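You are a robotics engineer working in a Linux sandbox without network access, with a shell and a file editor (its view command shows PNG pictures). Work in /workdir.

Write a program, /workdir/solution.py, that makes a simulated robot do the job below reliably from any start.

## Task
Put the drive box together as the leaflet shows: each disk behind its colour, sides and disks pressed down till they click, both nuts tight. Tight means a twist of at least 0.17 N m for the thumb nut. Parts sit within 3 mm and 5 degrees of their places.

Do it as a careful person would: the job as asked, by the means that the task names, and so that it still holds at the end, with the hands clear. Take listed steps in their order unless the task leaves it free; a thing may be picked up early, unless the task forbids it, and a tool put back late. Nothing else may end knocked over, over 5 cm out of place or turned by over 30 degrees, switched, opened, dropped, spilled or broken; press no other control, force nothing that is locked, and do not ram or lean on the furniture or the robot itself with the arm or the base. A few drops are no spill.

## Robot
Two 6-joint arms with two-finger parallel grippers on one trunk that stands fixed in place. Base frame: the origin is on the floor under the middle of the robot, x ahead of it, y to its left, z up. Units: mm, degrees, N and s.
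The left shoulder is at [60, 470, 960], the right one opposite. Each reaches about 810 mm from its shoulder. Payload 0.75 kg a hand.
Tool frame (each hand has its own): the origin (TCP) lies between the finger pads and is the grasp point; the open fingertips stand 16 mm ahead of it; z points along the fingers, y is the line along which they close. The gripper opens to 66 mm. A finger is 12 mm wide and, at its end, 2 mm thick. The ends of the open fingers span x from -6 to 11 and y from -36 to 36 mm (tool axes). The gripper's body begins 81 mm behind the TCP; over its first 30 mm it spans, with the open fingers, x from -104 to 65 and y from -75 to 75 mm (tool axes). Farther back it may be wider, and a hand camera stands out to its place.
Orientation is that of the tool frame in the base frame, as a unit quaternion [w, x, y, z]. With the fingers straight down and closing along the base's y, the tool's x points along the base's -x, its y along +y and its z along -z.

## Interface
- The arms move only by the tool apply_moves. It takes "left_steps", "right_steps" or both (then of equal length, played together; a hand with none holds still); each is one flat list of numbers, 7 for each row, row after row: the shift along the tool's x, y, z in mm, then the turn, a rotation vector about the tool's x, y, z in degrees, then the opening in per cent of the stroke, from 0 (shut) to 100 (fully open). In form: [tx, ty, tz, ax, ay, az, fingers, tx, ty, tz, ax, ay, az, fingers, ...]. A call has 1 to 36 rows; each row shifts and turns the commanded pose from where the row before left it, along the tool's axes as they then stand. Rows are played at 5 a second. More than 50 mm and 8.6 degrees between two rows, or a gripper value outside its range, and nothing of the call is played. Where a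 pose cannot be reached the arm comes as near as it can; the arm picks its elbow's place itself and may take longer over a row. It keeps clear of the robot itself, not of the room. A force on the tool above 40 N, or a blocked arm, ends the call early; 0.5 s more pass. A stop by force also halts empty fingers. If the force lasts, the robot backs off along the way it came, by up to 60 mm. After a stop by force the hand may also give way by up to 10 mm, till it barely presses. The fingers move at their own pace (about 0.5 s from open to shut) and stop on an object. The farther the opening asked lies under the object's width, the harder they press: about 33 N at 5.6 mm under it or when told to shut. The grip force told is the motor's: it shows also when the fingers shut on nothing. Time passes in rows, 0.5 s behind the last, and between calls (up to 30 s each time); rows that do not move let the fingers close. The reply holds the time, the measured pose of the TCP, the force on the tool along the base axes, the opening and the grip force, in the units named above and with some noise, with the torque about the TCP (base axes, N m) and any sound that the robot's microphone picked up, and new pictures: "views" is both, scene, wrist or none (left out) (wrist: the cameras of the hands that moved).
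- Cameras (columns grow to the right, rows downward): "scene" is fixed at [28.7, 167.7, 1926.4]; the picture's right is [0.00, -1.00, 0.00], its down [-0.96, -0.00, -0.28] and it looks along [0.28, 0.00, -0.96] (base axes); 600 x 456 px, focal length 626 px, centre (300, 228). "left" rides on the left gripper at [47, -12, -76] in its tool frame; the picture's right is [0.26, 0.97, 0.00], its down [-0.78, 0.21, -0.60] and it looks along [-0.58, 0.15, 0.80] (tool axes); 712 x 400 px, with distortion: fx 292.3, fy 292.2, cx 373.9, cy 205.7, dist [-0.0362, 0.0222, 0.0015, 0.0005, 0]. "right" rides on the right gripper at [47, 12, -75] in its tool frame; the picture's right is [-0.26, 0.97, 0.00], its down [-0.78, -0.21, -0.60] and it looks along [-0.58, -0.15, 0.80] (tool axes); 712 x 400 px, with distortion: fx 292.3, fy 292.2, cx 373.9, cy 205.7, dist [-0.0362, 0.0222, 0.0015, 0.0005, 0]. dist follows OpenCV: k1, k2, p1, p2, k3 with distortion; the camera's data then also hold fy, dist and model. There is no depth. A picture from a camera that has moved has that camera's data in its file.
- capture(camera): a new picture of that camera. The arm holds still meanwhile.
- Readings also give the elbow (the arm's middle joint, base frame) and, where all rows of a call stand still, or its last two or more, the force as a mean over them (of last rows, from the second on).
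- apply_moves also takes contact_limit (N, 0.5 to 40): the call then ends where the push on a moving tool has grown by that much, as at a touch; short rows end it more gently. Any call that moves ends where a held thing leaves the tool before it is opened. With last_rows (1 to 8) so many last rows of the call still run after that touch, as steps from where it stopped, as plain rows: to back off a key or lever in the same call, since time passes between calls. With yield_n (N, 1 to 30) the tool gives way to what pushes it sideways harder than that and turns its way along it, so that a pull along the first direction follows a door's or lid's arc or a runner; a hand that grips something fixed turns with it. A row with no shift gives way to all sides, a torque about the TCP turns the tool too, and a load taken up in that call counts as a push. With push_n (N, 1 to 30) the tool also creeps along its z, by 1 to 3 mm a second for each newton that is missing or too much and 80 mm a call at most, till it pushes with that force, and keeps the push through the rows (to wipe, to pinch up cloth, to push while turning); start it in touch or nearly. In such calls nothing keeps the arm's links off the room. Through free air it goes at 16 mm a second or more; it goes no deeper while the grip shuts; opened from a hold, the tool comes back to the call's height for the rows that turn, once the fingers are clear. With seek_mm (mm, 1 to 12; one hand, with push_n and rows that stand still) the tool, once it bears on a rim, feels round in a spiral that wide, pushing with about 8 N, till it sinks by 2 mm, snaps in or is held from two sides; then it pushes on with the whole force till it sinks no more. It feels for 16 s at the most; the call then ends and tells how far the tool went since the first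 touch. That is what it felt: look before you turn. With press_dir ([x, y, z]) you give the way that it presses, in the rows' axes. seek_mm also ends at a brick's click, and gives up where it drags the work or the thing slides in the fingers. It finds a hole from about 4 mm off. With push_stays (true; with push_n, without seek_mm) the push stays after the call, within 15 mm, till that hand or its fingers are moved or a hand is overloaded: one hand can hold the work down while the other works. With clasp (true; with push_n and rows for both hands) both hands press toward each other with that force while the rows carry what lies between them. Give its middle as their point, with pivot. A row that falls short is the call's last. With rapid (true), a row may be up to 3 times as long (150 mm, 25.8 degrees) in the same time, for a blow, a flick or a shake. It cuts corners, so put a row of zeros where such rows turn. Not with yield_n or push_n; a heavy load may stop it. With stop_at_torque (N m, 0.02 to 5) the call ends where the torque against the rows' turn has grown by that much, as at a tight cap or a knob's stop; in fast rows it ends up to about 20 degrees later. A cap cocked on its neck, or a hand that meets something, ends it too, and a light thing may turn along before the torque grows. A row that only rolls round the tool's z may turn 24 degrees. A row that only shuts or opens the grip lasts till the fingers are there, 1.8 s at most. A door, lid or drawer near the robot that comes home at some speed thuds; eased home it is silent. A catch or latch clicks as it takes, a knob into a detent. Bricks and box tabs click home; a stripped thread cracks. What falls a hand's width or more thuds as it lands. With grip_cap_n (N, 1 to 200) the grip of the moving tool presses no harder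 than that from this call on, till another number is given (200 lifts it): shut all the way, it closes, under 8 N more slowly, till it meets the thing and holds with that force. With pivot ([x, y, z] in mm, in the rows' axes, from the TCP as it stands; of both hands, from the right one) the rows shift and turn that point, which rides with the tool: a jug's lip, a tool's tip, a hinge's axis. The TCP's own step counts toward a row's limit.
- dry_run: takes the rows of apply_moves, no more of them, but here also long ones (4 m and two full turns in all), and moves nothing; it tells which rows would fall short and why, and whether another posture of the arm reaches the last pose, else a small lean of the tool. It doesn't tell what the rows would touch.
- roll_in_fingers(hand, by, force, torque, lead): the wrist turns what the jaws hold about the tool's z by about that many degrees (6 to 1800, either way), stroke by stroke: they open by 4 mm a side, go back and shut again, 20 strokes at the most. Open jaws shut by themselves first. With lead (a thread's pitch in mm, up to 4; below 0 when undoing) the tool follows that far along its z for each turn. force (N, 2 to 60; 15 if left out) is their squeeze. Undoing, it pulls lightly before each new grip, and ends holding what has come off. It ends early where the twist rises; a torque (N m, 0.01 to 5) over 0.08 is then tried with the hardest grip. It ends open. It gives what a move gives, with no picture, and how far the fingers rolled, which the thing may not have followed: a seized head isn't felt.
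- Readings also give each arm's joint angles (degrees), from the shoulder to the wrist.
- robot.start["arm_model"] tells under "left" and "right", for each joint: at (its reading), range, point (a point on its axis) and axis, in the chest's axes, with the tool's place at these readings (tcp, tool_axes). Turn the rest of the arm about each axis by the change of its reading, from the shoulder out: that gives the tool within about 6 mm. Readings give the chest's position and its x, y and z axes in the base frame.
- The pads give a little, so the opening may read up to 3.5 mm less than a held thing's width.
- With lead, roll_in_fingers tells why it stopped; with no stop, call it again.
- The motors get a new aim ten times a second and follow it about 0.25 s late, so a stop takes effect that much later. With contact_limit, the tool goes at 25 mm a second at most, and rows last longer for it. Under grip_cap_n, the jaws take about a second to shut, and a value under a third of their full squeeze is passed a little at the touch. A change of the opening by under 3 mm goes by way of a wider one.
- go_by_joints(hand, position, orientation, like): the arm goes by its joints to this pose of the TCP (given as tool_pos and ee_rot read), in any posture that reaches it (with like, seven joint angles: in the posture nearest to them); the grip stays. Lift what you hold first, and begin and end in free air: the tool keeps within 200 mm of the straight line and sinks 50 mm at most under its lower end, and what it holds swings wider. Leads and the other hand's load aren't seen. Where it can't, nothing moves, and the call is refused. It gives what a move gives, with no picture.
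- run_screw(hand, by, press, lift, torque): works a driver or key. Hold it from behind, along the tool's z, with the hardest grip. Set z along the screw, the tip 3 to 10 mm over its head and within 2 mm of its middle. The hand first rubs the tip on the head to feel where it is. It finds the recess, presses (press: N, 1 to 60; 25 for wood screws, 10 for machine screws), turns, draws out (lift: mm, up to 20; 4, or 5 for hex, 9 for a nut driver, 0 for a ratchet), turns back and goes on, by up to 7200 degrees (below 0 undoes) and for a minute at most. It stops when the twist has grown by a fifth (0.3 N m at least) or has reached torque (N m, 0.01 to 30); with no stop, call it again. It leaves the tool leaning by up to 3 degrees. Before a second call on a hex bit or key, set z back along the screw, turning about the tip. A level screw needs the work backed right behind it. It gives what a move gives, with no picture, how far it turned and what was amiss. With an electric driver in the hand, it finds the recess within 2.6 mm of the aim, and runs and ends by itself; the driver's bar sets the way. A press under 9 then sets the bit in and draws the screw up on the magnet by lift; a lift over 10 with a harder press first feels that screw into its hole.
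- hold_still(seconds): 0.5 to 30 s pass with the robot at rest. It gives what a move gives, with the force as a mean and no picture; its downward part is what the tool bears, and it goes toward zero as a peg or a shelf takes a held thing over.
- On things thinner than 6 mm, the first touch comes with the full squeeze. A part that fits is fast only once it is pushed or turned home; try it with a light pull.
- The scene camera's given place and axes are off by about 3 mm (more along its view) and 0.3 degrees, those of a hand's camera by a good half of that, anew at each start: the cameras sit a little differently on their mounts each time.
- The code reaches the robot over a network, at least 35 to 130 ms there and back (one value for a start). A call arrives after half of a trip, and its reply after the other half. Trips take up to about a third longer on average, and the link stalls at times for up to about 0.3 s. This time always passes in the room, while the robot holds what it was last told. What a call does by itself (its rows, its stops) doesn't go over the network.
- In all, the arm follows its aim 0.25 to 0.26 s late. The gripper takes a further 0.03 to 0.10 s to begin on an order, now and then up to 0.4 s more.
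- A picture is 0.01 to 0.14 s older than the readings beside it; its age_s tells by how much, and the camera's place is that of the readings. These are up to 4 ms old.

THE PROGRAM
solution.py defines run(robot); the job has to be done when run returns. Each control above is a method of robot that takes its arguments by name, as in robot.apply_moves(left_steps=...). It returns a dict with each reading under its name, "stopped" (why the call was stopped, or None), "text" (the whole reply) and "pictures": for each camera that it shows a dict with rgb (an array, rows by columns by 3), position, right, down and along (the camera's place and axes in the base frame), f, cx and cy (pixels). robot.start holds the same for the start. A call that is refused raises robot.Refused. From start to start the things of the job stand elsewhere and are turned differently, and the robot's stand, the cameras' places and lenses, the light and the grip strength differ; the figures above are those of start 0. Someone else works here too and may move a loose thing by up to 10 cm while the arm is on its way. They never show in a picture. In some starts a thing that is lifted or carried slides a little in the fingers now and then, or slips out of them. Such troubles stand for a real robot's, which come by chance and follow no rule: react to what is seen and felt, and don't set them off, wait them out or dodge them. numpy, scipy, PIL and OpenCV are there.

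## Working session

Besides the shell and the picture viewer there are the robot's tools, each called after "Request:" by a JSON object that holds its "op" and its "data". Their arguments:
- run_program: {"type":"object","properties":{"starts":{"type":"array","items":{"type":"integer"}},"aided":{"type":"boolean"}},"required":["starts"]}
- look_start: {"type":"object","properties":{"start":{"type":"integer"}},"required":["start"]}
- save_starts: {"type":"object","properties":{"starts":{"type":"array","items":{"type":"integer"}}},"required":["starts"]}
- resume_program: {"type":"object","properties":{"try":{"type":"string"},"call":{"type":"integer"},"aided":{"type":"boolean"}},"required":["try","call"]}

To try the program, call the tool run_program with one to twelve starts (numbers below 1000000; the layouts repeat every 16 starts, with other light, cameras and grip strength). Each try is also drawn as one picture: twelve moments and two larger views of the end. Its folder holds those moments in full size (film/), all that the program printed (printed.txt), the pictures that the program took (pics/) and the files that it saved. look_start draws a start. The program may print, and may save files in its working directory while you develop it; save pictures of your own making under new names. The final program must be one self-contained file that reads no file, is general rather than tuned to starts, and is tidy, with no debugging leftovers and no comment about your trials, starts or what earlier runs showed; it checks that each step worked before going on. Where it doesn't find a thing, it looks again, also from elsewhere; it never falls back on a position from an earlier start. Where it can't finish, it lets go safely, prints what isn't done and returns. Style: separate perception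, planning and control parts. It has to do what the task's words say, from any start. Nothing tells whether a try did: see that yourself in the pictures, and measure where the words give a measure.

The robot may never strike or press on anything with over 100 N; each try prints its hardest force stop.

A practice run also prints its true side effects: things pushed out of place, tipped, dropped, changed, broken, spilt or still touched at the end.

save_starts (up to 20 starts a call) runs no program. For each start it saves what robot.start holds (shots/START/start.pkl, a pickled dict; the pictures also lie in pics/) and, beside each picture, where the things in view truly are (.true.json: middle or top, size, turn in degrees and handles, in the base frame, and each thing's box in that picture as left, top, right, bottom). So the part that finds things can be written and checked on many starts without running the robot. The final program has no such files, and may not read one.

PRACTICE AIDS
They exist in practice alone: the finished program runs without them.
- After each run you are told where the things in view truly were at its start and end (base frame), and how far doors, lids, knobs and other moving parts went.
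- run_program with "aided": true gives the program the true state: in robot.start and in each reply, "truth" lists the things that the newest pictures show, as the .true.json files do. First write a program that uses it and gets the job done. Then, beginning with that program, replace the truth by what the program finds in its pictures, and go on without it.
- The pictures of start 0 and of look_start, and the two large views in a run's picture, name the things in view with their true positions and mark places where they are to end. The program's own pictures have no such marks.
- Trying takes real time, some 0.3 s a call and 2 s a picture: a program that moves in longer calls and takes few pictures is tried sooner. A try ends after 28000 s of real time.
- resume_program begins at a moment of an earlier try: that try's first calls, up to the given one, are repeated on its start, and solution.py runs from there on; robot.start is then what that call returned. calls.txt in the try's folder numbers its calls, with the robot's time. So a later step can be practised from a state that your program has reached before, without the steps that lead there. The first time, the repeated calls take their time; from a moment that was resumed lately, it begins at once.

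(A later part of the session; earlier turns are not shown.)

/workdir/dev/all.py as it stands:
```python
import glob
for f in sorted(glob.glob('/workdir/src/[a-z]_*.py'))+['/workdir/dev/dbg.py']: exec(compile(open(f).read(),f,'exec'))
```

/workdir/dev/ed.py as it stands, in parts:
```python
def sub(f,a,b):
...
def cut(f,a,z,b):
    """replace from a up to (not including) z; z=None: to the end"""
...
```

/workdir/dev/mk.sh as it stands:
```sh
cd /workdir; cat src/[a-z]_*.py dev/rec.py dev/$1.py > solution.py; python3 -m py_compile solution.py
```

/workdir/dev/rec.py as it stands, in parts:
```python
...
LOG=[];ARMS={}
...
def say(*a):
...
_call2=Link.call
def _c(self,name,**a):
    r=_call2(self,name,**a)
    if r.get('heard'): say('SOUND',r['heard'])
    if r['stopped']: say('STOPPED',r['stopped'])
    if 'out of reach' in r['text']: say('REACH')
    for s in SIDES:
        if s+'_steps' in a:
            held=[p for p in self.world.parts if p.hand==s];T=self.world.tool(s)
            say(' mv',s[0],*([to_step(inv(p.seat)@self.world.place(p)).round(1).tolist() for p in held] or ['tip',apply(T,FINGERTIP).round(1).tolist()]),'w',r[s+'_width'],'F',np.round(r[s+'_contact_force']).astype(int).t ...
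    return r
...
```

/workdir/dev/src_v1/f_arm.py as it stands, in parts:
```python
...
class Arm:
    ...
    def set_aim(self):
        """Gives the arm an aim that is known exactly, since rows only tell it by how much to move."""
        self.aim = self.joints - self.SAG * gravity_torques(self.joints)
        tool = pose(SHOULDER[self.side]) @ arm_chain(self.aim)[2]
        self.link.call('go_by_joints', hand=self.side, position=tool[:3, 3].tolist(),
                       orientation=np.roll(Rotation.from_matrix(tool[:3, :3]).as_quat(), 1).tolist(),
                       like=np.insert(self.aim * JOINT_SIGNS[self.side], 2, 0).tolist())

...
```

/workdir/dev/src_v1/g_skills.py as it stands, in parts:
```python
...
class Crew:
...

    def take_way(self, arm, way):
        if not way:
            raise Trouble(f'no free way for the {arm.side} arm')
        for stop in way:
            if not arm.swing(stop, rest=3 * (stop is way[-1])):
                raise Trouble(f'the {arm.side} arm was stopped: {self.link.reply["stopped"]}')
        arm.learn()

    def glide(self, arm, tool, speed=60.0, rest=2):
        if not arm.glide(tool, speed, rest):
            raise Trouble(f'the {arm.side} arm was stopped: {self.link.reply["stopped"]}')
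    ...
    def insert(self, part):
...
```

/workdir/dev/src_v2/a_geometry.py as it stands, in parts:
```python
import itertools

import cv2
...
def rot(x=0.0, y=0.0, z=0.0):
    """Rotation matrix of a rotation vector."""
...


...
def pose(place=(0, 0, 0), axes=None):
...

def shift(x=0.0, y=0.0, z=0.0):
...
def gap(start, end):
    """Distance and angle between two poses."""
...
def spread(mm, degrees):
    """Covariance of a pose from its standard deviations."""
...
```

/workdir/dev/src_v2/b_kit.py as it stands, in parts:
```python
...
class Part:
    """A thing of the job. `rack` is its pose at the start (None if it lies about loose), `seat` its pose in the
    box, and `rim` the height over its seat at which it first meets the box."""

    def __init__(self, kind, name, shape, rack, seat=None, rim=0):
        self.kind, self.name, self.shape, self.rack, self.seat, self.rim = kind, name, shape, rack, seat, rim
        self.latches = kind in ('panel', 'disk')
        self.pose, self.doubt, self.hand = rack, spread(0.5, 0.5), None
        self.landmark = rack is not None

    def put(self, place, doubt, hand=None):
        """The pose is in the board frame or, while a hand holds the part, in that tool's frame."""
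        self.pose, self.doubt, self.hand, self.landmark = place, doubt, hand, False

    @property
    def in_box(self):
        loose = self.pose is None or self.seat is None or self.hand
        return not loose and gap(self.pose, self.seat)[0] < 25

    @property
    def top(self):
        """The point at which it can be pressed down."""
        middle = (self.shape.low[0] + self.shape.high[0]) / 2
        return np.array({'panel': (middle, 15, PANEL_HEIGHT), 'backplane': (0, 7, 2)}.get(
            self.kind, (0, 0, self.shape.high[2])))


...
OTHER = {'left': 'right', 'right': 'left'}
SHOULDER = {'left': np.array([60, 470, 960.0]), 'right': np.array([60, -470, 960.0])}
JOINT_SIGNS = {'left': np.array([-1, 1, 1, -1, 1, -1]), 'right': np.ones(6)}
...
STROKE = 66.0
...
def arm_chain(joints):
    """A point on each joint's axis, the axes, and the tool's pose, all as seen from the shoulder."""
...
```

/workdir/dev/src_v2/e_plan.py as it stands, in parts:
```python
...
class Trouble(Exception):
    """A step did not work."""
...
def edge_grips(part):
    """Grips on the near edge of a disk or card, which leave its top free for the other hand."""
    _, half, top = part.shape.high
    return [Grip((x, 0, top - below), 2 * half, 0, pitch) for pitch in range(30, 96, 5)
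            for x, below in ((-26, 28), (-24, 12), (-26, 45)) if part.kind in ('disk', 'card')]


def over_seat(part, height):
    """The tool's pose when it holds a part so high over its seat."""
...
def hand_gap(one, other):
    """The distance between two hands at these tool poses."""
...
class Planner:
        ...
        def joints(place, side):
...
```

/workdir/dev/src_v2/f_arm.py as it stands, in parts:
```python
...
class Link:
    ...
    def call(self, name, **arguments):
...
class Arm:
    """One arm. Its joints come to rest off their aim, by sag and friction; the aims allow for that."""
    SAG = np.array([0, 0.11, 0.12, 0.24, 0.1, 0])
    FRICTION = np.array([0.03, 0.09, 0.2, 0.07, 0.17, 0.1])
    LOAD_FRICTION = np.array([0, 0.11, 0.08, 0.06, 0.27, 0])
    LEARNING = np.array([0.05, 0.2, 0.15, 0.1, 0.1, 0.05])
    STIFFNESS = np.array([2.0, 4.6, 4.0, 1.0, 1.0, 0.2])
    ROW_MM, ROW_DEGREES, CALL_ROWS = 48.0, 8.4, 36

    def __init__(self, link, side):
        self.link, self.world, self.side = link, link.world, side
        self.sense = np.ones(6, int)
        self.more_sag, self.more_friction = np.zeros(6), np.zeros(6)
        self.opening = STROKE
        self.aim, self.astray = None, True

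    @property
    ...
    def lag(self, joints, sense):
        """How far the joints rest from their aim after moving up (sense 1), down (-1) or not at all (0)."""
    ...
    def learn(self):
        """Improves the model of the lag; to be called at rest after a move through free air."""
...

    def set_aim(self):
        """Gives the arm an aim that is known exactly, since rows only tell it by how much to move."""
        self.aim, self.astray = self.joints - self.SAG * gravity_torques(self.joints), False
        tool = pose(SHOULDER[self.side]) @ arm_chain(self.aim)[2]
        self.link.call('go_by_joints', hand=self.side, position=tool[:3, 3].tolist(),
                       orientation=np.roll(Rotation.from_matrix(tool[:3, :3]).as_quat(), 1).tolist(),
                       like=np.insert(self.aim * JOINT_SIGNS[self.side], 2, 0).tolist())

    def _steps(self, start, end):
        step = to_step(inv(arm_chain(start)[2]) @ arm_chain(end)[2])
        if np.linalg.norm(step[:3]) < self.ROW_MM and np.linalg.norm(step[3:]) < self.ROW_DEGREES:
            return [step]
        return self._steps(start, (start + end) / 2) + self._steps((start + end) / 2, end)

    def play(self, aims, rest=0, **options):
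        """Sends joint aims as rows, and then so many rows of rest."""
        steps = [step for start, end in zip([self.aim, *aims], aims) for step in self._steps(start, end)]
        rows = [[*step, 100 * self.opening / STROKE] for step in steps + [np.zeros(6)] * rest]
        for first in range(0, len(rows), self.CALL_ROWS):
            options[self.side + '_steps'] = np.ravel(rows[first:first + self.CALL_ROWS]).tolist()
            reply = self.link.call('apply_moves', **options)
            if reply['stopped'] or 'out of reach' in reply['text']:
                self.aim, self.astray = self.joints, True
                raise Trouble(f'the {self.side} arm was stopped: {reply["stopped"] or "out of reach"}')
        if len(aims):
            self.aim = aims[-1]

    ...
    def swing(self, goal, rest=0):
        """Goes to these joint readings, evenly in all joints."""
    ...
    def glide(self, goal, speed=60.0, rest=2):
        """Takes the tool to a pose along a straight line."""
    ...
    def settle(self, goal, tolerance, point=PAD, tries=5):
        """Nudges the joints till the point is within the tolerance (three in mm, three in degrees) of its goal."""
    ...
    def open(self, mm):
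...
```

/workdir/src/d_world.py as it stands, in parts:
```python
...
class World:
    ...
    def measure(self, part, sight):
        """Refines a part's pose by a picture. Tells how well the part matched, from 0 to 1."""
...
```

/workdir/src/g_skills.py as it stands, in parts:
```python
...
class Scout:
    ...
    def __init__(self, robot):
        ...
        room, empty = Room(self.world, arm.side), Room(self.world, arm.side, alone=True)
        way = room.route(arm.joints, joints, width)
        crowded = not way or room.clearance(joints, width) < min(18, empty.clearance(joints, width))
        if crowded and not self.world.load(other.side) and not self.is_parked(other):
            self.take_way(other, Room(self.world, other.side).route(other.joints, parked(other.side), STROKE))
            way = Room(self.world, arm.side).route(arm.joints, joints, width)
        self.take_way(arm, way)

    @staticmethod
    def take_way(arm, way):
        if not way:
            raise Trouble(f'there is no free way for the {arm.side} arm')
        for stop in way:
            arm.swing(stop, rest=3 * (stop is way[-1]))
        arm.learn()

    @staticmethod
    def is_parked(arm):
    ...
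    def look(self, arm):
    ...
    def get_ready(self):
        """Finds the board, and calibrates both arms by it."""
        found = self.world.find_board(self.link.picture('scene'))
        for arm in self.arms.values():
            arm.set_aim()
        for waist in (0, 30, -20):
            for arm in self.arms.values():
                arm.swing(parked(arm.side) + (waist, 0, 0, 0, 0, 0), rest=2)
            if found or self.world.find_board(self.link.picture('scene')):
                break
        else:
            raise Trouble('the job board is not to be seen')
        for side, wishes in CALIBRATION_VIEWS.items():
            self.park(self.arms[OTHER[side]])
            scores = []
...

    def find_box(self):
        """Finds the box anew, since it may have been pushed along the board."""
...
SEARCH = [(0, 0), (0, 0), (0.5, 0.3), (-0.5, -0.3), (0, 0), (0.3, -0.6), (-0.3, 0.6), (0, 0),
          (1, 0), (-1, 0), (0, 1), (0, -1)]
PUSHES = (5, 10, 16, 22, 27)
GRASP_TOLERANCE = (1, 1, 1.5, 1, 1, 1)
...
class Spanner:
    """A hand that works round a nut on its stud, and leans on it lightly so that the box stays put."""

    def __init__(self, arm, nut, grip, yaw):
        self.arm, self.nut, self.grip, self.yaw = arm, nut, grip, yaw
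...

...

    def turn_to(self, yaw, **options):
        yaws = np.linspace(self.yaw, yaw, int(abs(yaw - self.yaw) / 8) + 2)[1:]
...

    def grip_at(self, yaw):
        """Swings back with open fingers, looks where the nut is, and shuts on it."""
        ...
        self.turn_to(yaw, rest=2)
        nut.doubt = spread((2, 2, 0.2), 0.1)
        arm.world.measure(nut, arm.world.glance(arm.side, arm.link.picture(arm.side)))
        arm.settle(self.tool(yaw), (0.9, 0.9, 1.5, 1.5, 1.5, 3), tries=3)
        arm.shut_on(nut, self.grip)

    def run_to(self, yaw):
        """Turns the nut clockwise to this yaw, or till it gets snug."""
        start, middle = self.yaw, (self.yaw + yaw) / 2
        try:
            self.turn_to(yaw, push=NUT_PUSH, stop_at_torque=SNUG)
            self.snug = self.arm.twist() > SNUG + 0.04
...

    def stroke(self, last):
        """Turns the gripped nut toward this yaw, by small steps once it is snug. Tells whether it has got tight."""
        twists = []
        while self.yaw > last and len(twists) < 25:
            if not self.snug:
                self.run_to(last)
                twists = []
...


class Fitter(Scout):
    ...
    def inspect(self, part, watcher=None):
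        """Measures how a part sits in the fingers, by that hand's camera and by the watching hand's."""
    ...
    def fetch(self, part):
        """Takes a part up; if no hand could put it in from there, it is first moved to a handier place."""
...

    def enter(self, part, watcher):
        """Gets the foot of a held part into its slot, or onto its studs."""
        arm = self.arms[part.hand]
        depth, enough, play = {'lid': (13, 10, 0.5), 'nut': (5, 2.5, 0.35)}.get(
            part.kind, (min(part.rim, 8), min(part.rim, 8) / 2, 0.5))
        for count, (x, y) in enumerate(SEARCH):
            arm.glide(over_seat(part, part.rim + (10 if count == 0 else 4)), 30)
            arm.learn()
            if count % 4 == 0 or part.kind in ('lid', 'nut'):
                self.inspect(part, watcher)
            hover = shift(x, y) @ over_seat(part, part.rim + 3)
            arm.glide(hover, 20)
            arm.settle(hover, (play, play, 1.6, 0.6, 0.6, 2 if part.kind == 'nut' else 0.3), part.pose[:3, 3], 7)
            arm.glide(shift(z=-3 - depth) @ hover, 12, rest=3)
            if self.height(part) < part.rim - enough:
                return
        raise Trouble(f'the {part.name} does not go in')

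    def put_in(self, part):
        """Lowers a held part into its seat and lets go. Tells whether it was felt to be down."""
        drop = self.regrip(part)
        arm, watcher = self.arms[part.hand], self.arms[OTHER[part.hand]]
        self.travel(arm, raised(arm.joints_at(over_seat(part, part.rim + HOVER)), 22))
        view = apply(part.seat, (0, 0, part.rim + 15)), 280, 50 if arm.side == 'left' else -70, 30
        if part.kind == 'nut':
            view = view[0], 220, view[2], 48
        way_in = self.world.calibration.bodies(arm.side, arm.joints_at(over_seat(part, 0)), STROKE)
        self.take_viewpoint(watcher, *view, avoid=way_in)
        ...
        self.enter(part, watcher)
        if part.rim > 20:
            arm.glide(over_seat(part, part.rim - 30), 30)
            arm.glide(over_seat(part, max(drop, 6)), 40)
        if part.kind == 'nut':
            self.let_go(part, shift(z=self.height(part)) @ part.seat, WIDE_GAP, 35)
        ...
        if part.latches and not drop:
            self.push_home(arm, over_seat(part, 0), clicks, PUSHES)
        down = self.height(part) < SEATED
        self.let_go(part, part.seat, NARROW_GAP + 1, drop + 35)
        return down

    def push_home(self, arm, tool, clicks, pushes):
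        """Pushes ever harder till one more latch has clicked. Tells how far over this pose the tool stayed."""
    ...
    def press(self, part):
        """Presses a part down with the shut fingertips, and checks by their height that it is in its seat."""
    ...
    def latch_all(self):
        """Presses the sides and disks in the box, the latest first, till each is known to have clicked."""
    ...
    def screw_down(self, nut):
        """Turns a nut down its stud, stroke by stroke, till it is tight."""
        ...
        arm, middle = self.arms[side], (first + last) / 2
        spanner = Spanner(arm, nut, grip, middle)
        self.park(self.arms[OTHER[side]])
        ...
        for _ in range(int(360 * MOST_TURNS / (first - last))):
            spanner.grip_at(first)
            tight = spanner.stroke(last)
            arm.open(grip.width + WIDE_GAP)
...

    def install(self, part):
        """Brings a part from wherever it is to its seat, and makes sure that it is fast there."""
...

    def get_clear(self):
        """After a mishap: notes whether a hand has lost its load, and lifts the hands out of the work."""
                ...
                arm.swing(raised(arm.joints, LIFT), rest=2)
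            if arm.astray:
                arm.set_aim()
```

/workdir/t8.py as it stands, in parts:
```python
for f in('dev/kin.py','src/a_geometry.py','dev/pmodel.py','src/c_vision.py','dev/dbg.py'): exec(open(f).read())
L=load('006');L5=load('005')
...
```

```bash
cd /workdir && cat > /tmp/e.py <<'E'
exec(open('dev/ed.py').read())
f='src/f_arm.py'
cut(f,'    SAG = np.array','    STIFFNESS','''    SAG = np.array([0, 0.16, 0.14, 0.55, 0.2, 0])
    FRICTION = np.array([0.11, 0.1, 0.22, 0.08, 0.14, 0.08])
    LOAD_FRICTION = np.array([0, 0.095, 0.03, 0.1, 0, 0])
    LEARNING = np.array([0.03, 0.12, 0.09, 0.05, 0.05, 0.03])
''')
sub(f,'''        self.aim, self.astray = None, True
''','''        self.aim = self.joints - self.lag(self.joints, 0)
''')
cut(f,'    def set_aim(self):','    def _steps','''    def anchor(self):
        """Tells the arm its aim outright. Rows only tell it by how much to move, so that errors add up."""
        tool = pose(SHOULDER[self.side]) @ arm_chain(self.aim)[2]
        with contextlib.suppress(self.link.robot.Refused):
            self.link.call('go_by_joints', hand=self.side, position=tool[:3, 3].tolist(),
                           orientation=np.roll(Rotation.from_matrix(tool[:3, :3]).as_quat(), 1).tolist(),
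                           like=np.insert(self.aim * JOINT_SIGNS[self.side], 2, 0).tolist())

''')
sub(f,'self.aim, self.astray = self.joints, True','self.aim = self.joints')
sub('src/a_geometry.py','import itertools\n','import contextlib\nimport itertools\n')
g='src/g_skills.py'
cut(g,'    @staticmethod\n    def take_way','    @staticmethod\n    def is_parked','''    def take_way(self, arm, way):
        if not way:
            raise Trouble(f'there is no free way for the {arm.side} arm')
        for stop in way:
            arm.swing(stop, rest=2 * (stop is way[-1]))
        if hand_gap(arm.tool, self.world.tool(OTHER[arm.side])) > 55:
            arm.anchor()
        arm.learn()

''')
sub(g,'''        for arm in self.arms.values():
            arm.set_aim()
''','''        for arm in self.arms.values():
            arm.anchor()
''')
sub(g,'''                arm.set_aim()
                nut.put''','''                arm.anchor()
                nut.put''')
sub(g,'''            if arm.astray:
                arm.set_aim()
''','')
# spanner
cut(g,'    def __init__(self, arm, nut, grip, yaw):','    def turn_to','''    def __init__(self, arm, nut, grip, first, last):
        self.arm, self.nut, self.grip = arm, nut, grip
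        self.first, self.last, self.yaw = first, last, (first + last) / 2
        self.snug, self.borne = False, 0.0

    def tool(self, yaw, lift=0.0):
        """The tool's pose at this yaw. Along a stroke it draws the box back to where that stood."""
        place = self.nut.pose[:3, 3]
        back = np.clip(1.3 * (self.nut.seat[:2, 3] - place[:2]), -7, 7) * (self.first - yaw) / (self.first - self.last)
        return pose(place + (*back, lift), rot(z=yaw)) @ self.grip.tool

''')
cut(g,'    def grip_at(self, yaw):','        nut.doubt = spread((2, 2','''    def grip_anew(self):
        """Swings back with open fingers, looks where the nut is, and shuts on it."""
        arm, nut = self.arm, self.nut
        self.turn_to(self.first, rest=2)
''')
sub(g,'arm.settle(self.tool(yaw), (0.9','arm.settle(self.tool(self.first), (0.9')
sub(g,'''    def run_to(self, yaw):
        """Turns the nut clockwise to this yaw, or till it gets snug."""
        start, middle = self.yaw, (self.yaw + yaw) / 2
        try:
            self.turn_to(yaw, push''','''    def spin(self):
        """Turns the nut clockwise to the end of the stroke, or till it gets snug."""
        start, middle = self.yaw, (self.yaw + self.last) / 2
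        try:
            self.turn_to(self.last, push''')
sub(g,'''    def stroke(self, last):
        """Turns the gripped nut toward this yaw, by small steps once it is snug. Tells whether it has got tight."""
        twists = []
        while self.yaw > last and len(twists) < 25:
            if not self.snug:
                self.run_to(last)''','''    def stroke(self):
        """Turns the gripped nut, by small steps once it is snug. Tells whether it has got tight."""
        twists = []
        while self.yaw > self.last and len(twists) < 25:
            if not self.snug:
                self.spin()''')
sub(g,'Spanner(arm, nut, grip, middle)','Spanner(arm, nut, grip, first, last)')
sub(g,'''            spanner.grip_at(first)
            tight = spanner.stroke(last)''','''            spanner.grip_anew()
            tight = spanner.stroke()''')
cut(g,'    def enter(self, part, watcher):','    def put_in','''    def enter(self, part, watcher):
        """Gets the foot of a held part into its slot, or onto its studs. It is in if the hand can follow it down."""
        arm = self.arms[part.hand]
        tolerance = (0.45, 0.45, 1.6, 0.7, 0.7, 2) if part.kind == 'nut' else (0.6, 0.6, 1.8, 0.6, 0.6, 0.35)
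        for count, (x, y) in enumerate(SEARCH):
            arm.glide(over_seat(part, part.rim + (10 if count == 0 else 7)), 30)
            arm.learn()
            self.inspect(part, watcher)
            hover = shift(x, y) @ over_seat(part, part.rim + 3)
            arm.glide(hover, 20)
            arm.settle(hover, tolerance, part.pose[:3, 3], 6)
            for depth, enough in ENTRY_STEPS[part.kind]:
                arm.glide(shift(z=-3 - depth) @ hover, 12, rest=3)
                if self.height(part) > part.rim - enough:
                    break
            else:
                return
        raise Trouble(f'the {part.name} does not go in')

    def slide_down(self, part, lowest):
        """Lowers a held part along its slot, and checks on the way that nothing holds it back."""
        for height in np.linspace(self.height(part), lowest, 5)[1:]:
            self.arms[part.hand].glide(over_seat(part, height), 40)
            if self.height(part) > height + 7:
                raise Trouble(f'the {part.name} sticks in its slot')

''')
sub(g,'''        if part.rim > 20:
            arm.glide(over_seat(part, part.rim - 30), 30)
            arm.glide(over_seat(part, max(drop, 6)), 40)
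''','''        if part.slotted:
            self.slide_down(part, max(drop, 6))
''')
sub(g,'''            self.push_home(arm, over_seat(part, 0), clicks, PUSHES)
''','''            self.push_home(arm, over_seat(part, 0), clicks, PUSHES)
        if part.kind == 'panel' and self.link.clicks <= clicks:
            self.inspect(part, watcher)
            if self.height(part) > part.rim / 2:
                raise Trouble(f'the {part.name} stands on its rail')
''')
sub(g,'''PUSHES = (5''','''ENTRY_STEPS = {  # how far under its rim a part is sent, and how far it has to get
    'backplane': [(5, 2.5)], 'panel': [(8, 4)], 'disk': [(8, 4), (17, 11)], 'card': [(8, 4), (17, 11)],
    'lid': [(13, 10)], 'nut': [(5, 2.5)]}
PUSHES = (5''')
cut(g,'    def install(self, part):','    def get_clear','''    def check_seat(self, part):
        """Looks how a part sits in the box. Too little shows of those in the slots to go by."""
        exposed = part.kind in ('backplane', 'panel', 'lid')
        if exposed:
            part.doubt = spread((1.5, 1.5, 3), 3)
        for arm in self.arms.values():
            if not self.is_parked(arm):
                arm.open(STROKE)
                self.world.measure(part, self.look(arm))
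        if exposed and part.askew:
            raise Trouble(f'the {part.name} sits askew')
        part.landmark = True

    def install(self, part):
        """Brings a part from wherever it is to its seat, and makes sure that it is fast there."""
        if not part.hand and (not part.in_box or part.askew and not part.slotted and part.kind != 'nut'):
            self.fetch(part)
        down = self.put_in(part) if part.hand else False
        if part.kind == 'nut':
            self.screw_down(part)
            self.find_box()
        elif not part.latches and not down:
            self.press(part)
        if part.kind not in ('lid', 'nut'):
            self.latch_all()
        self.check_seat(part)

''')
b='src/b_kit.py'
sub(b,"self.latches = kind in ('panel', 'disk')","self.latches, self.slotted = kind in ('panel', 'disk'), kind in ('disk', 'card')")
sub(b,'''    @property
    def top(self):''','''    @property
    def askew(self):
        middle = pose((self.shape.low + self.shape.high) / 2)
        mm, degrees = gap(self.pose @ middle, self.seat @ middle)
        return mm > 2.5 or degrees > 3

    @property
    def top(self):''')
sub('src/e_plan.py',"if part.kind in ('disk', 'card')]","if part.slotted]")
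s=open('dev/rec.py').read()
s=s.replace("""    r=_call2(self,name,**a)
""","""    q0=dict(self.world.joints)
    try: r=_call2(self,name,**a)
    except self.robot.Refused as e: LOG.append({'call':name,'refused':str(e)});say('NOTE refused',name,e);raise
    if name=='go_by_joints' and abs(self.world.joints[a['hand']]-q0[a['hand']]).max()>1.2: say('NOTE anchor',(self.world.joints[a['hand']]-q0[a['hand']]).round(1).tolist())
""")
open('dev/rec.py','w').write(s)
E
python3 /tmp/e.py; grep -n "set_aim\|astray" src/*.py; cat dev/mock.py t2.py | head -120
```

```text
# kinematic mock: perfect arms, no vision; reports planning failures and the least clearance
exec(open('/workdir/dev/all.py').read())
class R: start={};Refused=KeyError
STAT=dict(rows=0,calls=0,low=[],turn=0)
def _play(self,aims,rest=0,**o):
    W=self.world;STAT['calls']+=1;STAT['rows']+=len(aims)+rest
    room=Room(W,self.side,ignore=CUR[0])
    W.width[self.side]=self.opening if self.opening else (W.width[self.side] if W.load(self.side) else GW[0])
    for q in aims:
        if slack(q)<-3: STAT['low'].append(('LIMIT',self.side,q.round()))
        c=room.clearance(q,W.width[self.side])
        if c<1.9: STAT['low'].append((self.side,round(c,1),[f'{f.name}:{f.lineno}' for f in __import__('traceback').extract_stack() if 'g_sk' in f.filename or 'h_job' in f.filename][-2:]))
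        W.joints[self.side]=q
    self.aim=W.joints[self.side]
CUR=[None];GW=[0.]
Arm.play=_play;Arm.give=lambda s,j:np.zeros(6);Arm.lag=lambda s,j,x:np.zeros(6);Arm.learn=Arm.set_aim=lambda s:None
def _push(s,tool,n,*a,**k): s.link.clicks+=bool(n and CUR[0].latches);s.play([s.joints_at(tool)])
Arm.push=_push
def _tw(s): STAT['turn']+=1;return .3*(STAT['turn']%12>3)
Arm.twist=_tw
_sh=Arm.shut_on
def sh(arm,part,grip,*a,**k): GW[0]=grip.width-1;_sh(arm,part,grip,*a,**k);GW[0]=grip.width-1 if part.kind=='nut' else 0
Arm.shut_on=sh
Link.picture=lambda s,c:None;World.glance=World.see=lambda s,*a:Sight(a[0],None,None,1.);World.measure=lambda s,*a:1.;World.see_fingers=lambda *a:True
World.overview=lambda s,*a:Sight('scene',None,None,1.)
name_colours=lambda sight,pts:DISK_COLOURS if pts[0][1]>0 else ('yellow','blue','red','green')
LOOSE={}
World.guesses=lambda s,p,x:[(2,LOOSE[p.name])]
def _spot(s,p,x): p.put(LOOSE[p.name],p.doubt);return True
World.spot=_spot
def crew(bx,by):
    c=Fitter(R);W=c.world;W.calibration.set_board(shift(bx,by,752));World.find_board=lambda *a:True
    for s in SIDES: W.joints[s]=parked(s);W.width[s]=66
    return c
def layout(k):
    import json
    T=json.load(open(glob.glob(f'/workdir/shots/{k}/pics/*scene.true.json')[0]));T=T if isinstance(T,list) else T.get('things',T)
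    b=np.array([t for t in T if t['name']=='drive box base'][0]['centre'][:2]+[752])
    for n,t in zip(('left nut','right nut'),[t for t in T if 'nut' in t['name']]): LOOSE[n]=pose((t['centre']-b)*(1,1,0))
    for t in T:
        if 'lid' in t['name']: LOOSE['lid']=pose((t['centre']-b)-(0,0,10),rot(z=t['yaw']+90))
    return crew(*b[:2])
exec(open('dev/mock.py').read())
for k in map(int,sys.argv[2:]):
    c=layout(k);W=c.world;c.get_ready();W.read_disks(None);print('==',k,W.calibration.state[:2]);t=time.time()
    for i in range(13):
        if i==3: W.read_swatches(None)
        p=CUR[0]=W.parts[i];STAT['low']=[]
        if i<int(sys.argv[1]): p.put(p.seat,p.doubt);c.link.clicks+=p.latches;continue
        try: c.install(p)
        except Trouble as e: print(p.name,'TROUBLE',e);p.put(p.seat,p.doubt)
        if p.kind=='nut': s,g,a,b=c.planner.turning(p);print(p.name,s,g.pitch,a-b)
        if STAT['low']: print(p.name,STAT['low'][:3])
    print(STAT['calls'],STAT['rows']/5,round(time.time()-t));STAT.update(rows=0,calls=0)
```

```bash
cd /workdir && sed -i 's/Arm.learn=Arm.set_aim=/Arm.learn=Arm.anchor=/; s/^def crew(bx,by):/def _tr(W,r):\n    for s in SIDES: W.joints[s]=parked(s);W.width[s]=66\nWorld.take_readings=_tr\ndef crew(bx,by):/' dev/mock.py && time python3 t2.py 0 5 2>&1 | tail -20 && sh dev/mk.sh full
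```

```text
== 5 [520. 125.]
The left nut has borne a twist read as 0.30 N m.
left nut left 0 280.0
The right nut has borne a twist read as 0.30 N m.
right nut left 32 110.0
436 709.0 65
real	1m8.638s
user	1m8.698s
sys	0m0.096s
```

Request:
{"op": "run_program", "data": {"starts": [109,101,110,111,112,113,115,116,119,120,122,133], "aided": true}}

```text
start 109: the program ran to its end; ended at 1414 s after 713 calls; force stops 0; side effects: none; picture: runs/022_start109/film.png
truly, at the start (base frame, mm): backplane board middle [350.0, 225.0, 764.0], turned -90.0 degrees; fan cassette middle [430.0, -61.0, 802.0], turned -90.0 degrees; dust filter middle [430.0, -1.0, 802.0], turned -90.0 degrees; controller card middle [430.0, 53.0, 802.0], turned -90.0 degrees; drive box lid middle [455.0, 590.0, 760.0], turned 56.0 degrees; front side panel middle [465.0, 427.0, 807.0], turned 0.0 degrees; rear side panel middle [465.0, 378.0, 807.0], turned 0.0 degrees; red disk drive middle [550.0, -19.0, 805.0], turned -90.0 degrees; yellow disk drive middle [550.0, 65.0, 805.0], turned -90.0 degrees; green disk drive middle [550.0, -61.0, 805.0], turned -90.0 degrees; blue disk drive middle [550.0, 23.0, 805.0], turned -90.0 degrees; thumb nut middle [325.0, 66.0, 760.0], turned 6.0 degrees; thumb nut middle [340.0, -20.0, 760.0], turned -90.0 degrees; drive box base middle [470.0, 225.0, 821.0], turned -90.0 degrees; blue job board middle [455.0, 225.0, 762.0], turned -90.0 degrees; drive box leaflet middle [776.0, 236.0, 873.0], turned -88.0 degrees
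truly, at the end (base frame, mm): fan cassette middle [468.0, 149.0, 824.0], turned -90.0 degrees; drive box lid middle [468.0, 224.0, 887.0], turned -91.0 degrees; front side panel middle [434.0, 225.0, 821.0], turned -91.0 degrees; rear side panel middle [504.0, 224.0, 821.0], turned -91.0 degrees; thumb nut middle [468.0, 125.0, 887.0], turned -12.0 degrees; thumb nut middle [470.0, 325.0, 887.0], turned -88.0 degrees; drive box base middle [469.0, 225.0, 821.0], turned -91.0 degrees; blue job board middle [455.0, 225.0, 762.0], turned -90.0 degrees
The left nut has borne a twist read as 0.29 N m.
The right nut has borne a twist read as 0.29 N m.
The drive box is put together.

start 101: the program ran to its end; ended at 1664 s after 907 calls; force stops 0; side effects: none; picture: runs/022_start101/film.png
truly, at the start (base frame, mm): backplane board middle [400.0, 125.0, 764.0], turned -90.0 degrees; fan cassette middle [480.0, -161.0, 802.0], turned -90.0 degrees; dust filter middle [480.0, -101.0, 802.0], turned -90.0 degrees; controller card middle [480.0, -47.0, 802.0], turned -90.0 degrees; drive box lid middle [536.0, 484.0, 761.0], turned 57.0 degrees; front side panel middle [515.0, 327.0, 807.0], turned 0.0 degrees; rear side panel middle [515.0, 278.0, 807.0], turned 0.0 degrees; red disk drive middle [600.0, -119.0, 805.0], turned -90.0 degrees; yellow disk drive middle [600.0, -35.0, 805.0], turned -90.0 degrees; green disk drive middle [600.0, -161.0, 805.0], turned -90.0 degrees; blue disk drive middle [600.0, -77.0, 805.0], turned -90.0 degrees; thumb nut middle [390.0, -50.0, 760.0], turned -90.0 degrees; thumb nut middle [406.0, -117.0, 760.0], turned -175.0 degrees; drive box base middle [520.0, 125.0, 821.0], turned -90.0 degrees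; blue job board middle [505.0, 125.0, 762.0], turned -90.0 degrees
truly, at the end (base frame, mm): fan cassette middle [514.0, 46.0, 824.0], turned -90.0 degrees; drive box lid middle [515.0, 122.0, 887.0], turned -90.0 degrees; front side panel middle [479.0, 122.0, 821.0], turned -90.0 degrees; rear side panel middle [549.0, 122.0, 821.0], turned -90.0 degrees; thumb nut middle [514.0, 222.0, 887.0], turned -93.0 degrees; thumb nut middle [514.0, 22.0, 887.0], turned 115.0 degrees
The left nut has borne a twist read as 0.28 N m.
right nut, try 1: the fingers missed the right nut
The right nut has borne a twist read as 0.37 N m.
The drive box is put together.

start 110: the program ran to its end; ended at 1542 s after 862 calls; force stops 0; side effects: none; picture: runs/022_start110/film.png
truly, at the start (base frame, mm): backplane board middle [350.0, 125.0, 764.0], turned -90.0 degrees; fan cassette middle [430.0, -161.0, 802.0], turned -90.0 degrees; dust filter middle [430.0, -101.0, 802.0], turned -90.0 degrees; controller card middle [430.0, -47.0, 802.0], turned -90.0 degrees; drive box lid middle [529.0, 469.0, 762.0], turned 156.0 degrees; front side panel middle [465.0, 327.0, 807.0], turned 0.0 degrees; rear side panel middle [465.0, 278.0, 807.0], turned 0.0 degrees; red disk drive middle [550.0, -119.0, 805.0], turned -90.0 degrees; yellow disk drive middle [550.0, -35.0, 805.0], turned -90.0 degrees; green disk drive middle [550.0, -161.0, 805.0], turned -90.0 degrees; blue disk drive middle [550.0, -77.0, 805.0], turned -90.0 degrees; thumb nut middle [340.0, -50.0, 760.0], turned -90.0 degrees; thumb nut middle [340.0, -120.0, 760.0], turned -90.0 degrees; drive box base middle [470.0, 125.0, 821.0], turned -90.0 degrees; blue job board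 middle [455.0, 125.0, 762.0], turned -90.0 degrees
truly, at the end (base frame, mm): fan cassette middle [465.0, 47.0, 824.0], turned -91.0 degrees; drive box lid middle [466.0, 124.0, 887.0], turned 89.0 degrees; front side panel middle [431.0, 124.0, 821.0], turned -91.0 degrees; rear side panel middle [501.0, 123.0, 821.0], turned -91.0 degrees; thumb nut middle [467.0, 224.0, 887.0], turned -148.0 degrees; thumb nut middle [465.0, 24.0, 887.0], turned -117.0 degrees
The left nut has borne a twist read as 0.30 N m.
right nut, try 1: the fingers missed the right nut
The right nut has borne a twist read as 0.30 N m.
The drive box is put together.

start 111: the program ran to its end; ended at 1566 s after 841 calls; force stops 0; side effects: none; picture: runs/022_start111/film.png
truly, at the start (base frame, mm): backplane board middle [350.0, 125.0, 764.0], turned -90.0 degrees; fan cassette middle [430.0, -161.0, 802.0], turned -90.0 degrees; dust filter middle [430.0, -101.0, 802.0], turned -90.0 degrees; controller card middle [430.0, -47.0, 802.0], turned -90.0 degrees; drive box lid middle [496.0, 500.0, 760.0], turned 73.0 degrees; front side panel middle [465.0, 327.0, 807.0], turned 0.0 degrees; rear side panel middle [465.0, 278.0, 807.0], turned 0.0 degrees; red disk drive middle [550.0, -119.0, 805.0], turned -90.0 degrees; yellow disk drive middle [550.0, -35.0, 805.0], turned -90.0 degrees; green disk drive middle [550.0, -161.0, 805.0], turned -90.0 degrees; blue disk drive middle [550.0, -77.0, 805.0], turned -90.0 degrees; thumb nut middle [340.0, -50.0, 760.0], turned -90.0 degrees; thumb nut middle [322.0, -101.0, 760.0], turned 148.0 degrees; drive box base middle [470.0, 125.0, 821.0], turned -90.0 degrees; blue job board middle [455.0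, 125.0, 762.0], turned -90.0 degrees
truly, at the end (base frame, mm): fan cassette middle [456.0, 47.0, 824.0], turned -92.0 degrees; drive box lid middle [458.0, 123.0, 887.0], turned -92.0 degrees; front side panel middle [423.0, 124.0, 821.0], turned -92.0 degrees; rear side panel middle [493.0, 122.0, 821.0], turned -92.0 degrees; thumb nut middle [461.0, 223.0, 887.0], turned -167.0 degrees; thumb nut middle [454.0, 23.0, 887.0], turned 122.0 degrees
front panel, try 1: the front panel sits askew
The left nut has borne a twist read as 0.28 N m.
The right nut has borne a twist read as 0.31 N m.
The drive box is put together.

start 112: the program ran to its end; ended at 1416 s after 723 calls; force stops 0; side effects: none; picture: runs/022_start112/film.png
truly, at the start (base frame, mm): backplane board middle [300.0, 225.0, 764.0], turned -90.0 degrees; fan cassette middle [380.0, -61.0, 802.0], turned -90.0 degrees; dust filter middle [380.0, -1.0, 802.0], turned -90.0 degrees; controller card middle [380.0, 53.0, 802.0], turned -90.0 degrees; drive box lid middle [415.0, 505.0, 762.0], turned 0.0 degrees; front side panel middle [415.0, 427.0, 807.0], turned 0.0 degrees; rear side panel middle [415.0, 378.0, 807.0], turned 0.0 degrees; red disk drive middle [500.0, -19.0, 805.0], turned -90.0 degrees; yellow disk drive middle [500.0, 65.0, 805.0], turned -90.0 degrees; green disk drive middle [500.0, -61.0, 805.0], turned -90.0 degrees; blue disk drive middle [500.0, 23.0, 805.0], turned -90.0 degrees; thumb nut middle [310.0, 68.0, 760.0], turned -86.0 degrees; thumb nut middle [290.0, -20.0, 760.0], turned -90.0 degrees; drive box base middle [420.0, 225.0, 821.0], turned -90.0 degrees; blue job board middle [405.0, 225.0, 762.0], turned -90.0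 degrees; blue staff t-shirt middle [627.0, -266.0, 784.0], its own corners (two of the hem, then the upper outer ends) [[533.0, -273.0, 743.0], [637.0, -247.0, 742.0], [546.0, -394.0, 752.0], [558.0, -206.0, 741.0]], the middle of its top edge [737.0, -297.0, 745.0], 12% lying open
truly, at the end (base frame, mm): fan cassette middle [421.0, 148.0, 824.0], turned -90.0 degrees; drive box lid middle [421.0, 224.0, 887.0], turned -90.0 degrees; front side panel middle [385.0, 224.0, 821.0], turned -90.0 degrees; rear side panel middle [455.0, 224.0, 821.0], turned -90.0 degrees; thumb nut middle [420.0, 124.0, 887.0], turned -84.0 degrees; thumb nut middle [421.0, 324.0, 887.0], turned -97.0 degrees; drive box base middle [420.0, 224.0, 821.0], turned -90.0 degrees; blue job board middle [405.0, 225.0, 762.0], turned -90.0 degrees
The left nut has borne a twist read as 0.29 N m.
right nut, try 1: the fingers missed the right nut
The right nut has borne a twist read as 0.29 N m.
The drive box is put together.

start 113: the program ran to its end; ended at 1532 s after 761 calls; force stops 0; side effects: none; picture: runs/022_start113/film.png
truly, at the start (base frame, mm): backplane board middle [300.0, 125.0, 764.0], turned -90.0 degrees; fan cassette middle [380.0, -161.0, 802.0], turned -90.0 degrees; dust filter middle [380.0, -101.0, 802.0], turned -90.0 degrees; controller card middle [380.0, -47.0, 802.0], turned -90.0 degrees; drive box lid middle [498.0, 421.0, 762.0], turned 14.0 degrees; front side panel middle [415.0, 327.0, 807.0], turned 0.0 degrees; rear side panel middle [415.0, 278.0, 807.0], turned 0.0 degrees; red disk drive middle [500.0, -119.0, 805.0], turned -90.0 degrees; yellow disk drive middle [500.0, -35.0, 805.0], turned -90.0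 degrees; green disk drive middle [500.0, -161.0, 805.0], turned -90.0 degrees; blue disk drive middle [500.0, -77.0, 805.0], turned -90.0 degrees; thumb nut middle [290.0, -50.0, 760.0], turned -90.0 degrees; thumb nut middle [290.0, -120.0, 760.0], turned -90.0 degrees; drive box base middle [420.0, 125.0, 821.0], turned -90.0 degrees; blue job board middle [405.0, 125.0, 762.0], turned -90.0 degrees; drive box leaflet middle [715.0, 105.0, 873.0], turned -100.0 degrees
truly, at the end (base frame, mm): fan cassette middle [419.0, 47.0, 824.0], turned -91.0 degrees; drive box lid middle [420.0, 124.0, 887.0], turned -91.0 degrees; front side panel middle [384.0, 124.0, 821.0], turned -91.0 degrees; rear side panel middle [454.0, 123.0, 821.0], turned -91.0 degrees; thumb nut middle [418.0, 23.0, 887.0], turned 28.0 degrees; thumb nut middle [421.0, 223.0, 887.0], turned -112.0 degrees; blue staff t-shirt middle [627.0, -366.0, 784.0], its own corners (two of the hem, then the upper outer ends) [[533.0, -373.0, 743.0], [637.0, -347.0, 742.0], [546.0, -494.0, 752.0], [558.0, -306.0, 741.0]], the middle of its top edge [737.0, -397.0, 745.0], 12% lying open
The left nut has borne a twist read as 0.32 N m.
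The right nut has borne a twist read as 0.29 N m.
The drive box is put together.

start 115: the program ran to its end; ended at 1542 s after 824 calls; force stops 0; side effects: none; picture: runs/022_start115/film.png
truly, at the start (base frame, mm): backplane board middle [350.0, 125.0, 764.0], turned -90.0 degrees; fan cassette middle [430.0, -161.0, 802.0], turned -90.0 degrees; dust filter middle [430.0, -101.0, 802.0], turned -90.0 degrees; controller card middle [430.0, -47.0, 802.0], turned -90.0 degrees; drive box lid middle [444.0, 458.0, 762.0], turned 30.0 degrees; front side panel middle [465.0, 327.0, 807.0], turned 0.0 degrees; rear side panel middle [465.0, 278.0, 807.0], turned 0.0 degrees; red disk drive middle [550.0, -119.0, 805.0], turned -90.0 degrees; yellow disk drive middle [550.0, -35.0, 805.0], turned -90.0 degrees; green disk drive middle [550.0, -161.0, 805.0], turned -90.0 degrees; blue disk drive middle [550.0, -77.0, 805.0], turned -90.0 degrees; thumb nut middle [340.0, -50.0, 760.0], turned -90.0 degrees; thumb nut middle [340.0, -120.0, 760.0], turned -90.0 degrees; drive box base middle [470.0, 125.0, 821.0], turned -90.0 degrees; blue job board middle [455.0, 125.0, 762.0], turned -90.0 degrees; drive box leaflet middle [743.0, 146.0, 873.0], turned -92.0 degrees
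truly, at the end (base frame, mm): drive box lid middle [467.0, 123.0, 887.0], turned -90.0 degrees; front side panel middle [431.0, 123.0, 821.0], turned -90.0 degrees; thumb nut middle [466.0, 223.0, 887.0], turned -96.0 degrees; thumb nut middle [467.0, 23.0, 887.0], turned -134.0 degrees
rear panel, try 1: the left arm was stopped: stopped in row 11 (left hand): the held thing left the tool; the commanded pose is now the measured one
The left nut has borne a twist read as 0.30 N m.
The right nut has borne a twist read as 0.31 N m.
The drive box is put together.

start 116: the program ran to its end; ended at 407 s after 227 calls; force stops 0; side effects: none; picture: runs/022_start116/film.png
truly, at the start (base frame, mm): backplane board middle [350.0, 125.0, 764.0], turned -90.0 degrees; fan cassette middle [430.0, -161.0, 802.0], turned -90.0 degrees; dust filter middle [430.0, -101.0, 802.0], turned -90.0 degrees; controller card middle [430.0, -47.0, 802.0], turned -90.0 degrees; drive box lid middle [455.0, 495.0, 760.0], turned -77.0 degrees; front side panel middle [465.0, 327.0, 807.0], turned 0.0 degrees; rear side panel middle [465.0, 278.0, 807.0], turned 0.0 degrees; red disk drive middle [550.0, -119.0, 805.0], turned -90.0 degrees; yellow disk drive middle [550.0, -35.0, 805.0], turned -90.0 degrees; green disk drive middle [550.0, -161.0, 805.0], turned -90.0 degrees; blue disk drive middle [550.0, -77.0, 805.0], turned -90.0 degrees; thumb nut middle [340.0, -50.0, 760.0], turned -90.0 degrees; thumb nut middle [340.0, -120.0, 760.0], turned -90.0 degrees; drive box base middle [470.0, 125.0, 821.0], turned -90.0 degrees; blue job board middle [455.0, 125.0, 762.0], turned -90.0 degrees
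truly, at the end (base frame, mm): backplane board middle [470.0, 133.0, 770.0], turned -90.0 degrees; fan cassette middle [430.0, -161.0, 802.0], turned -90.0 degrees; dust filter middle [430.0, -101.0, 802.0], turned -90.0 degrees; controller card middle [430.0, -48.0, 802.0], turned -90.0 degrees; drive box lid middle [455.0, 495.0, 760.0], turned -77.0 degrees; front side panel middle [435.0, 125.0, 821.0], turned -90.0 degrees; rear side panel middle [505.0, 125.0, 821.0], turned -90.0 degrees; red disk drive middle [470.0, 179.0, 822.0], turned -90.0 degrees; yellow disk drive middle [550.0, -53.0, 813.0], turned -90.0 degrees; green disk drive middle [550.0, -161.0, 805.0], turned -90.0 degrees; blue disk drive middle [550.0, -80.0, 805.0], turned -90.0 degrees; thumb nut middle [340.0, -50.0, 760.0], turned -90.0 degrees; thumb nut middle [340.0, -120.0, 760.0], turned -90.0 degrees
yellow disk, try 1: the left hand does not see the yellow disk
yellow disk, try 2: the left hand does not see the yellow disk
yellow disk, try 3: the left hand does not see the yellow disk
yellow disk, try 4: the left hand does not see the yellow disk
yellow disk, try 5: the left hand does not see the yellow disk
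Stopped: the yellow disk could not be put in.
Not done: yellow disk, green disk, blue disk, controller, filter, fan, lid, left nut, right nut

start 119: the program ran to its end; ended at 1592 s after 829 calls; force stops 0; side effects: none; picture: runs/022_start119/film.png
truly, at the start (base frame, mm): backplane board middle [350.0, 125.0, 764.0], turned -90.0 degrees; fan cassette middle [430.0, -161.0, 802.0], turned -90.0 degrees; dust filter middle [430.0, -101.0, 802.0], turned -90.0 degrees; controller card middle [430.0, -47.0, 802.0], turned -90.0 degrees; drive box lid middle [440.0, 428.0, 762.0], turned 5.0 degrees; front side panel middle [465.0, 327.0, 807.0], turned 0.0 degrees; rear side panel middle [465.0, 278.0, 807.0], turned 0.0 degrees; red disk drive middle [550.0, -119.0, 805.0], turned -90.0 degrees; yellow disk drive middle [550.0, -35.0, 805.0], turned -90.0 degrees; green disk drive middle [550.0, -161.0, 805.0], turned -90.0 degrees; blue disk drive middle [550.0, -77.0, 805.0], turned -90.0 degrees; thumb nut middle [352.0, -43.0, 760.0], turned 175.0 degrees; thumb nut middle [340.0, -120.0, 760.0], turned -90.0 degrees; drive box base middle [470.0, 125.0, 821.0], turned -90.0 degrees; blue job board middle [455.0, 125.0, 762.0], turned -90.0 degrees
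truly, at the end (base frame, mm): fan cassette middle [465.0, 47.0, 824.0], turned -91.0 degrees; drive box lid middle [467.0, 124.0, 887.0], turned -91.0 degrees; front side panel middle [431.0, 124.0, 821.0], turned -91.0 degrees; rear side panel middle [501.0, 123.0, 821.0], turned -91.0 degrees; thumb nut middle [464.0, 23.0, 887.0], turned 94.0 degrees; thumb nut middle [468.0, 223.0, 887.0], turned -88.0 degrees
red disk, try 1: the right arm was stopped: stopped in row 10 (right hand): the held thing left the tool; the commanded pose is now the measured one
lid, try 1: the left arm was stopped: stopped in row 11 (left hand): the held thing left the tool; the commanded pose is now the measured one
The left nut has borne a twist read as 0.30 N m.
The right nut has borne a twist read as 0.30 N m.
The drive box is put together.

start 120: the program ran to its end; ended at 1505 s after 789 calls; force stops 0; side effects: none; picture: runs/022_start120/film.png
truly, at the start (base frame, mm): backplane board middle [400.0, 175.0, 764.0], turned -90.0 degrees; fan cassette middle [480.0, -111.0, 802.0], turned -90.0 degrees; dust filter middle [480.0, -51.0, 802.0], turned -90.0 degrees; controller card middle [480.0, 3.0, 802.0], turned -90.0 degrees; drive box lid middle [522.0, 543.0, 760.0], turned -75.0 degrees; front side panel middle [515.0, 377.0, 807.0], turned 0.0 degrees; rear side panel middle [515.0, 328.0, 807.0], turned 0.0 degrees; red disk drive middle [600.0, -69.0, 805.0], turned -90.0 degrees; yellow disk drive middle [600.0, 15.0, 805.0], turned -90.0 degrees; green disk drive middle [600.0, -111.0, 805.0], turned -90.0 degrees; blue disk drive middle [600.0, -27.0, 805.0], turned -90.0 degrees; thumb nut middle [390.0, 0.0, 760.0],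 turned -90.0 degrees; thumb nut middle [383.0, -84.0, 760.0], turned 17.0 degrees; drive box base middle [520.0, 175.0, 821.0], turned -90.0 degrees; blue job board middle [505.0, 175.0, 762.0], turned -90.0 degrees; drive box leaflet middle [814.0, 156.0, 873.0], turned -82.0 degrees
truly, at the end (base frame, mm): fan cassette middle [510.0, 97.0, 824.0], turned -93.0 degrees; controller card middle [511.0, 120.0, 824.0], turned -93.0 degrees; drive box lid middle [514.0, 172.0, 887.0], turned -93.0 degrees; front side panel middle [478.0, 174.0, 821.0], turned -93.0 degrees; rear side panel middle [548.0, 170.0, 821.0], turned -93.0 degrees; thumb nut middle [519.0, 272.0, 887.0], turned -100.0 degrees; thumb nut middle [508.0, 73.0, 887.0], turned -17.0 degrees
rear panel, try 1: the left arm was stopped: stopped in row 10 (left hand): the held thing left the tool; the commanded pose is now the measured one
The left nut has borne a twist read as 0.30 N m.
The right nut has borne a twist read as 0.32 N m.
The drive box is put together.

start 122: the program ran to its end; ended at 1536 s after 767 calls; force stops 0; side effects: none; picture: runs/022_start122/film.png
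truly, at the start (base frame, mm): backplane board middle [350.0, 125.0, 764.0], turned -90.0 degrees; fan cassette middle [430.0, -161.0, 802.0], turned -90.0 degrees; dust filter middle [430.0, -101.0, 802.0], turned -90.0 degrees; controller card middle [430.0, -47.0, 802.0], turned -90.0 degrees; drive box lid middle [482.0, 490.0, 760.0], turned -127.0 degrees; front side panel middle [465.0, 327.0, 807.0], turned 0.0 degrees; rear side panel middle [465.0, 278.0, 807.0], turned 0.0 degrees; red disk drive middle [550.0, -119.0, 805.0], turned -90.0 degrees; yellow disk drive middle [550.0, -35.0, 805.0], turned -90.0 degrees; green disk drive middle [550.0, -161.0, 805.0], turned -90.0 degrees; blue disk drive middle [550.0, -77.0, 805.0], turned -90.0 degrees; thumb nut middle [340.0, -50.0, 760.0], turned -90.0 degrees; thumb nut middle [324.0, -134.0, 760.0], turned 146.0 degrees; drive box base middle [470.0, 125.0, 821.0], turned -90.0 degrees; blue job board middle [455.0, 125.0, 762.0], turned -90.0 degrees
truly, at the end (base frame, mm): drive box lid middle [466.0, 123.0, 887.0], turned 89.0 degrees; front side panel middle [431.0, 124.0, 821.0], turned -91.0 degrees; thumb nut middle [468.0, 224.0, 887.0], turned -142.0 degrees; thumb nut middle [465.0, 24.0, 887.0], turned 155.0 degrees
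The left nut has borne a twist read as 0.29 N m.
The right nut has borne a twist read as 0.29 N m.
The drive box is put together.

start 133: the program ran to its end; ended at 853 s after 514 calls; force stops 0; side effects: none; picture: runs/022_start133/film.png
truly, at the start (base frame, mm): backplane board middle [400.0, 125.0, 764.0], turned -90.0 degrees; fan cassette middle [480.0, -161.0, 802.0], turned -90.0 degrees; dust filter middle [480.0, -101.0, 802.0], turned -90.0 degrees; controller card middle [480.0, -47.0, 802.0], turned -90.0 degrees; drive box lid middle [536.0, 484.0, 761.0], turned 57.0 degrees; front side panel middle [515.0, 327.0, 807.0], turned 0.0 degrees; rear side panel middle [515.0, 278.0, 807.0], turned 0.0 degrees; red disk drive middle [600.0, -119.0, 805.0], turned -90.0 degrees; yellow disk drive middle [600.0, -35.0, 805.0], turned -90.0 degrees; green disk drive middle [600.0, -161.0, 805.0], turned -90.0 degrees; blue disk drive middle [600.0, -77.0, 805.0], turned -90.0 degrees; thumb nut middle [390.0, -50.0, 760.0], turned -90.0 degrees; thumb nut middle [406.0, -117.0, 760.0], turned -175.0 degrees; drive box base middle [520.0, 125.0, 821.0], turned -90.0 degrees; blue job board middle [505.0, 125.0, 762.0], turned -90.0 degrees
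truly, at the end (base frame, mm): backplane board middle [520.0, 133.0, 770.0], turned -90.0 degrees; fan cassette middle [434.0, -118.0, 775.0], turned 162.0 degrees; dust filter middle [520.0, 203.0, 824.0], turned -90.0 degrees; controller card middle [521.0, 73.0, 824.0], turned -90.0 degrees; drive box lid middle [536.0, 484.0, 761.0], turned 57.0 degrees; front side panel middle [485.0, 125.0, 821.0], turned -90.0 degrees; rear side panel middle [555.0, 125.0, 821.0], turned -90.0 degrees; red disk drive middle [520.0, 179.0, 822.0], turned -90.0 degrees; yellow disk drive middle [520.0, 153.0, 822.0], turned -90.0 degrees; green disk drive middle [520.0, 127.0, 822.0], turned -90.0 degrees; blue disk drive middle [520.0, 101.0, 822.0], turned -90.0 degrees; thumb nut middle [390.0, -50.0, 760.0], turned -90.0 degrees
fan, try 1: the right arm was stopped: stopped in row 8 (right hand): the held thing left the tool; the commanded pose is now the measured one
fan, try 2: the fan is nowhere that it could be taken from
fan, try 3: the fan is nowhere that it could be taken from
fan, try 4: the fan is nowhere that it could be taken from
fan, try 5: the fan is nowhere that it could be taken from
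Stopped: the fan could not be put in.
Not done: fan, lid, left nut, right nut
```

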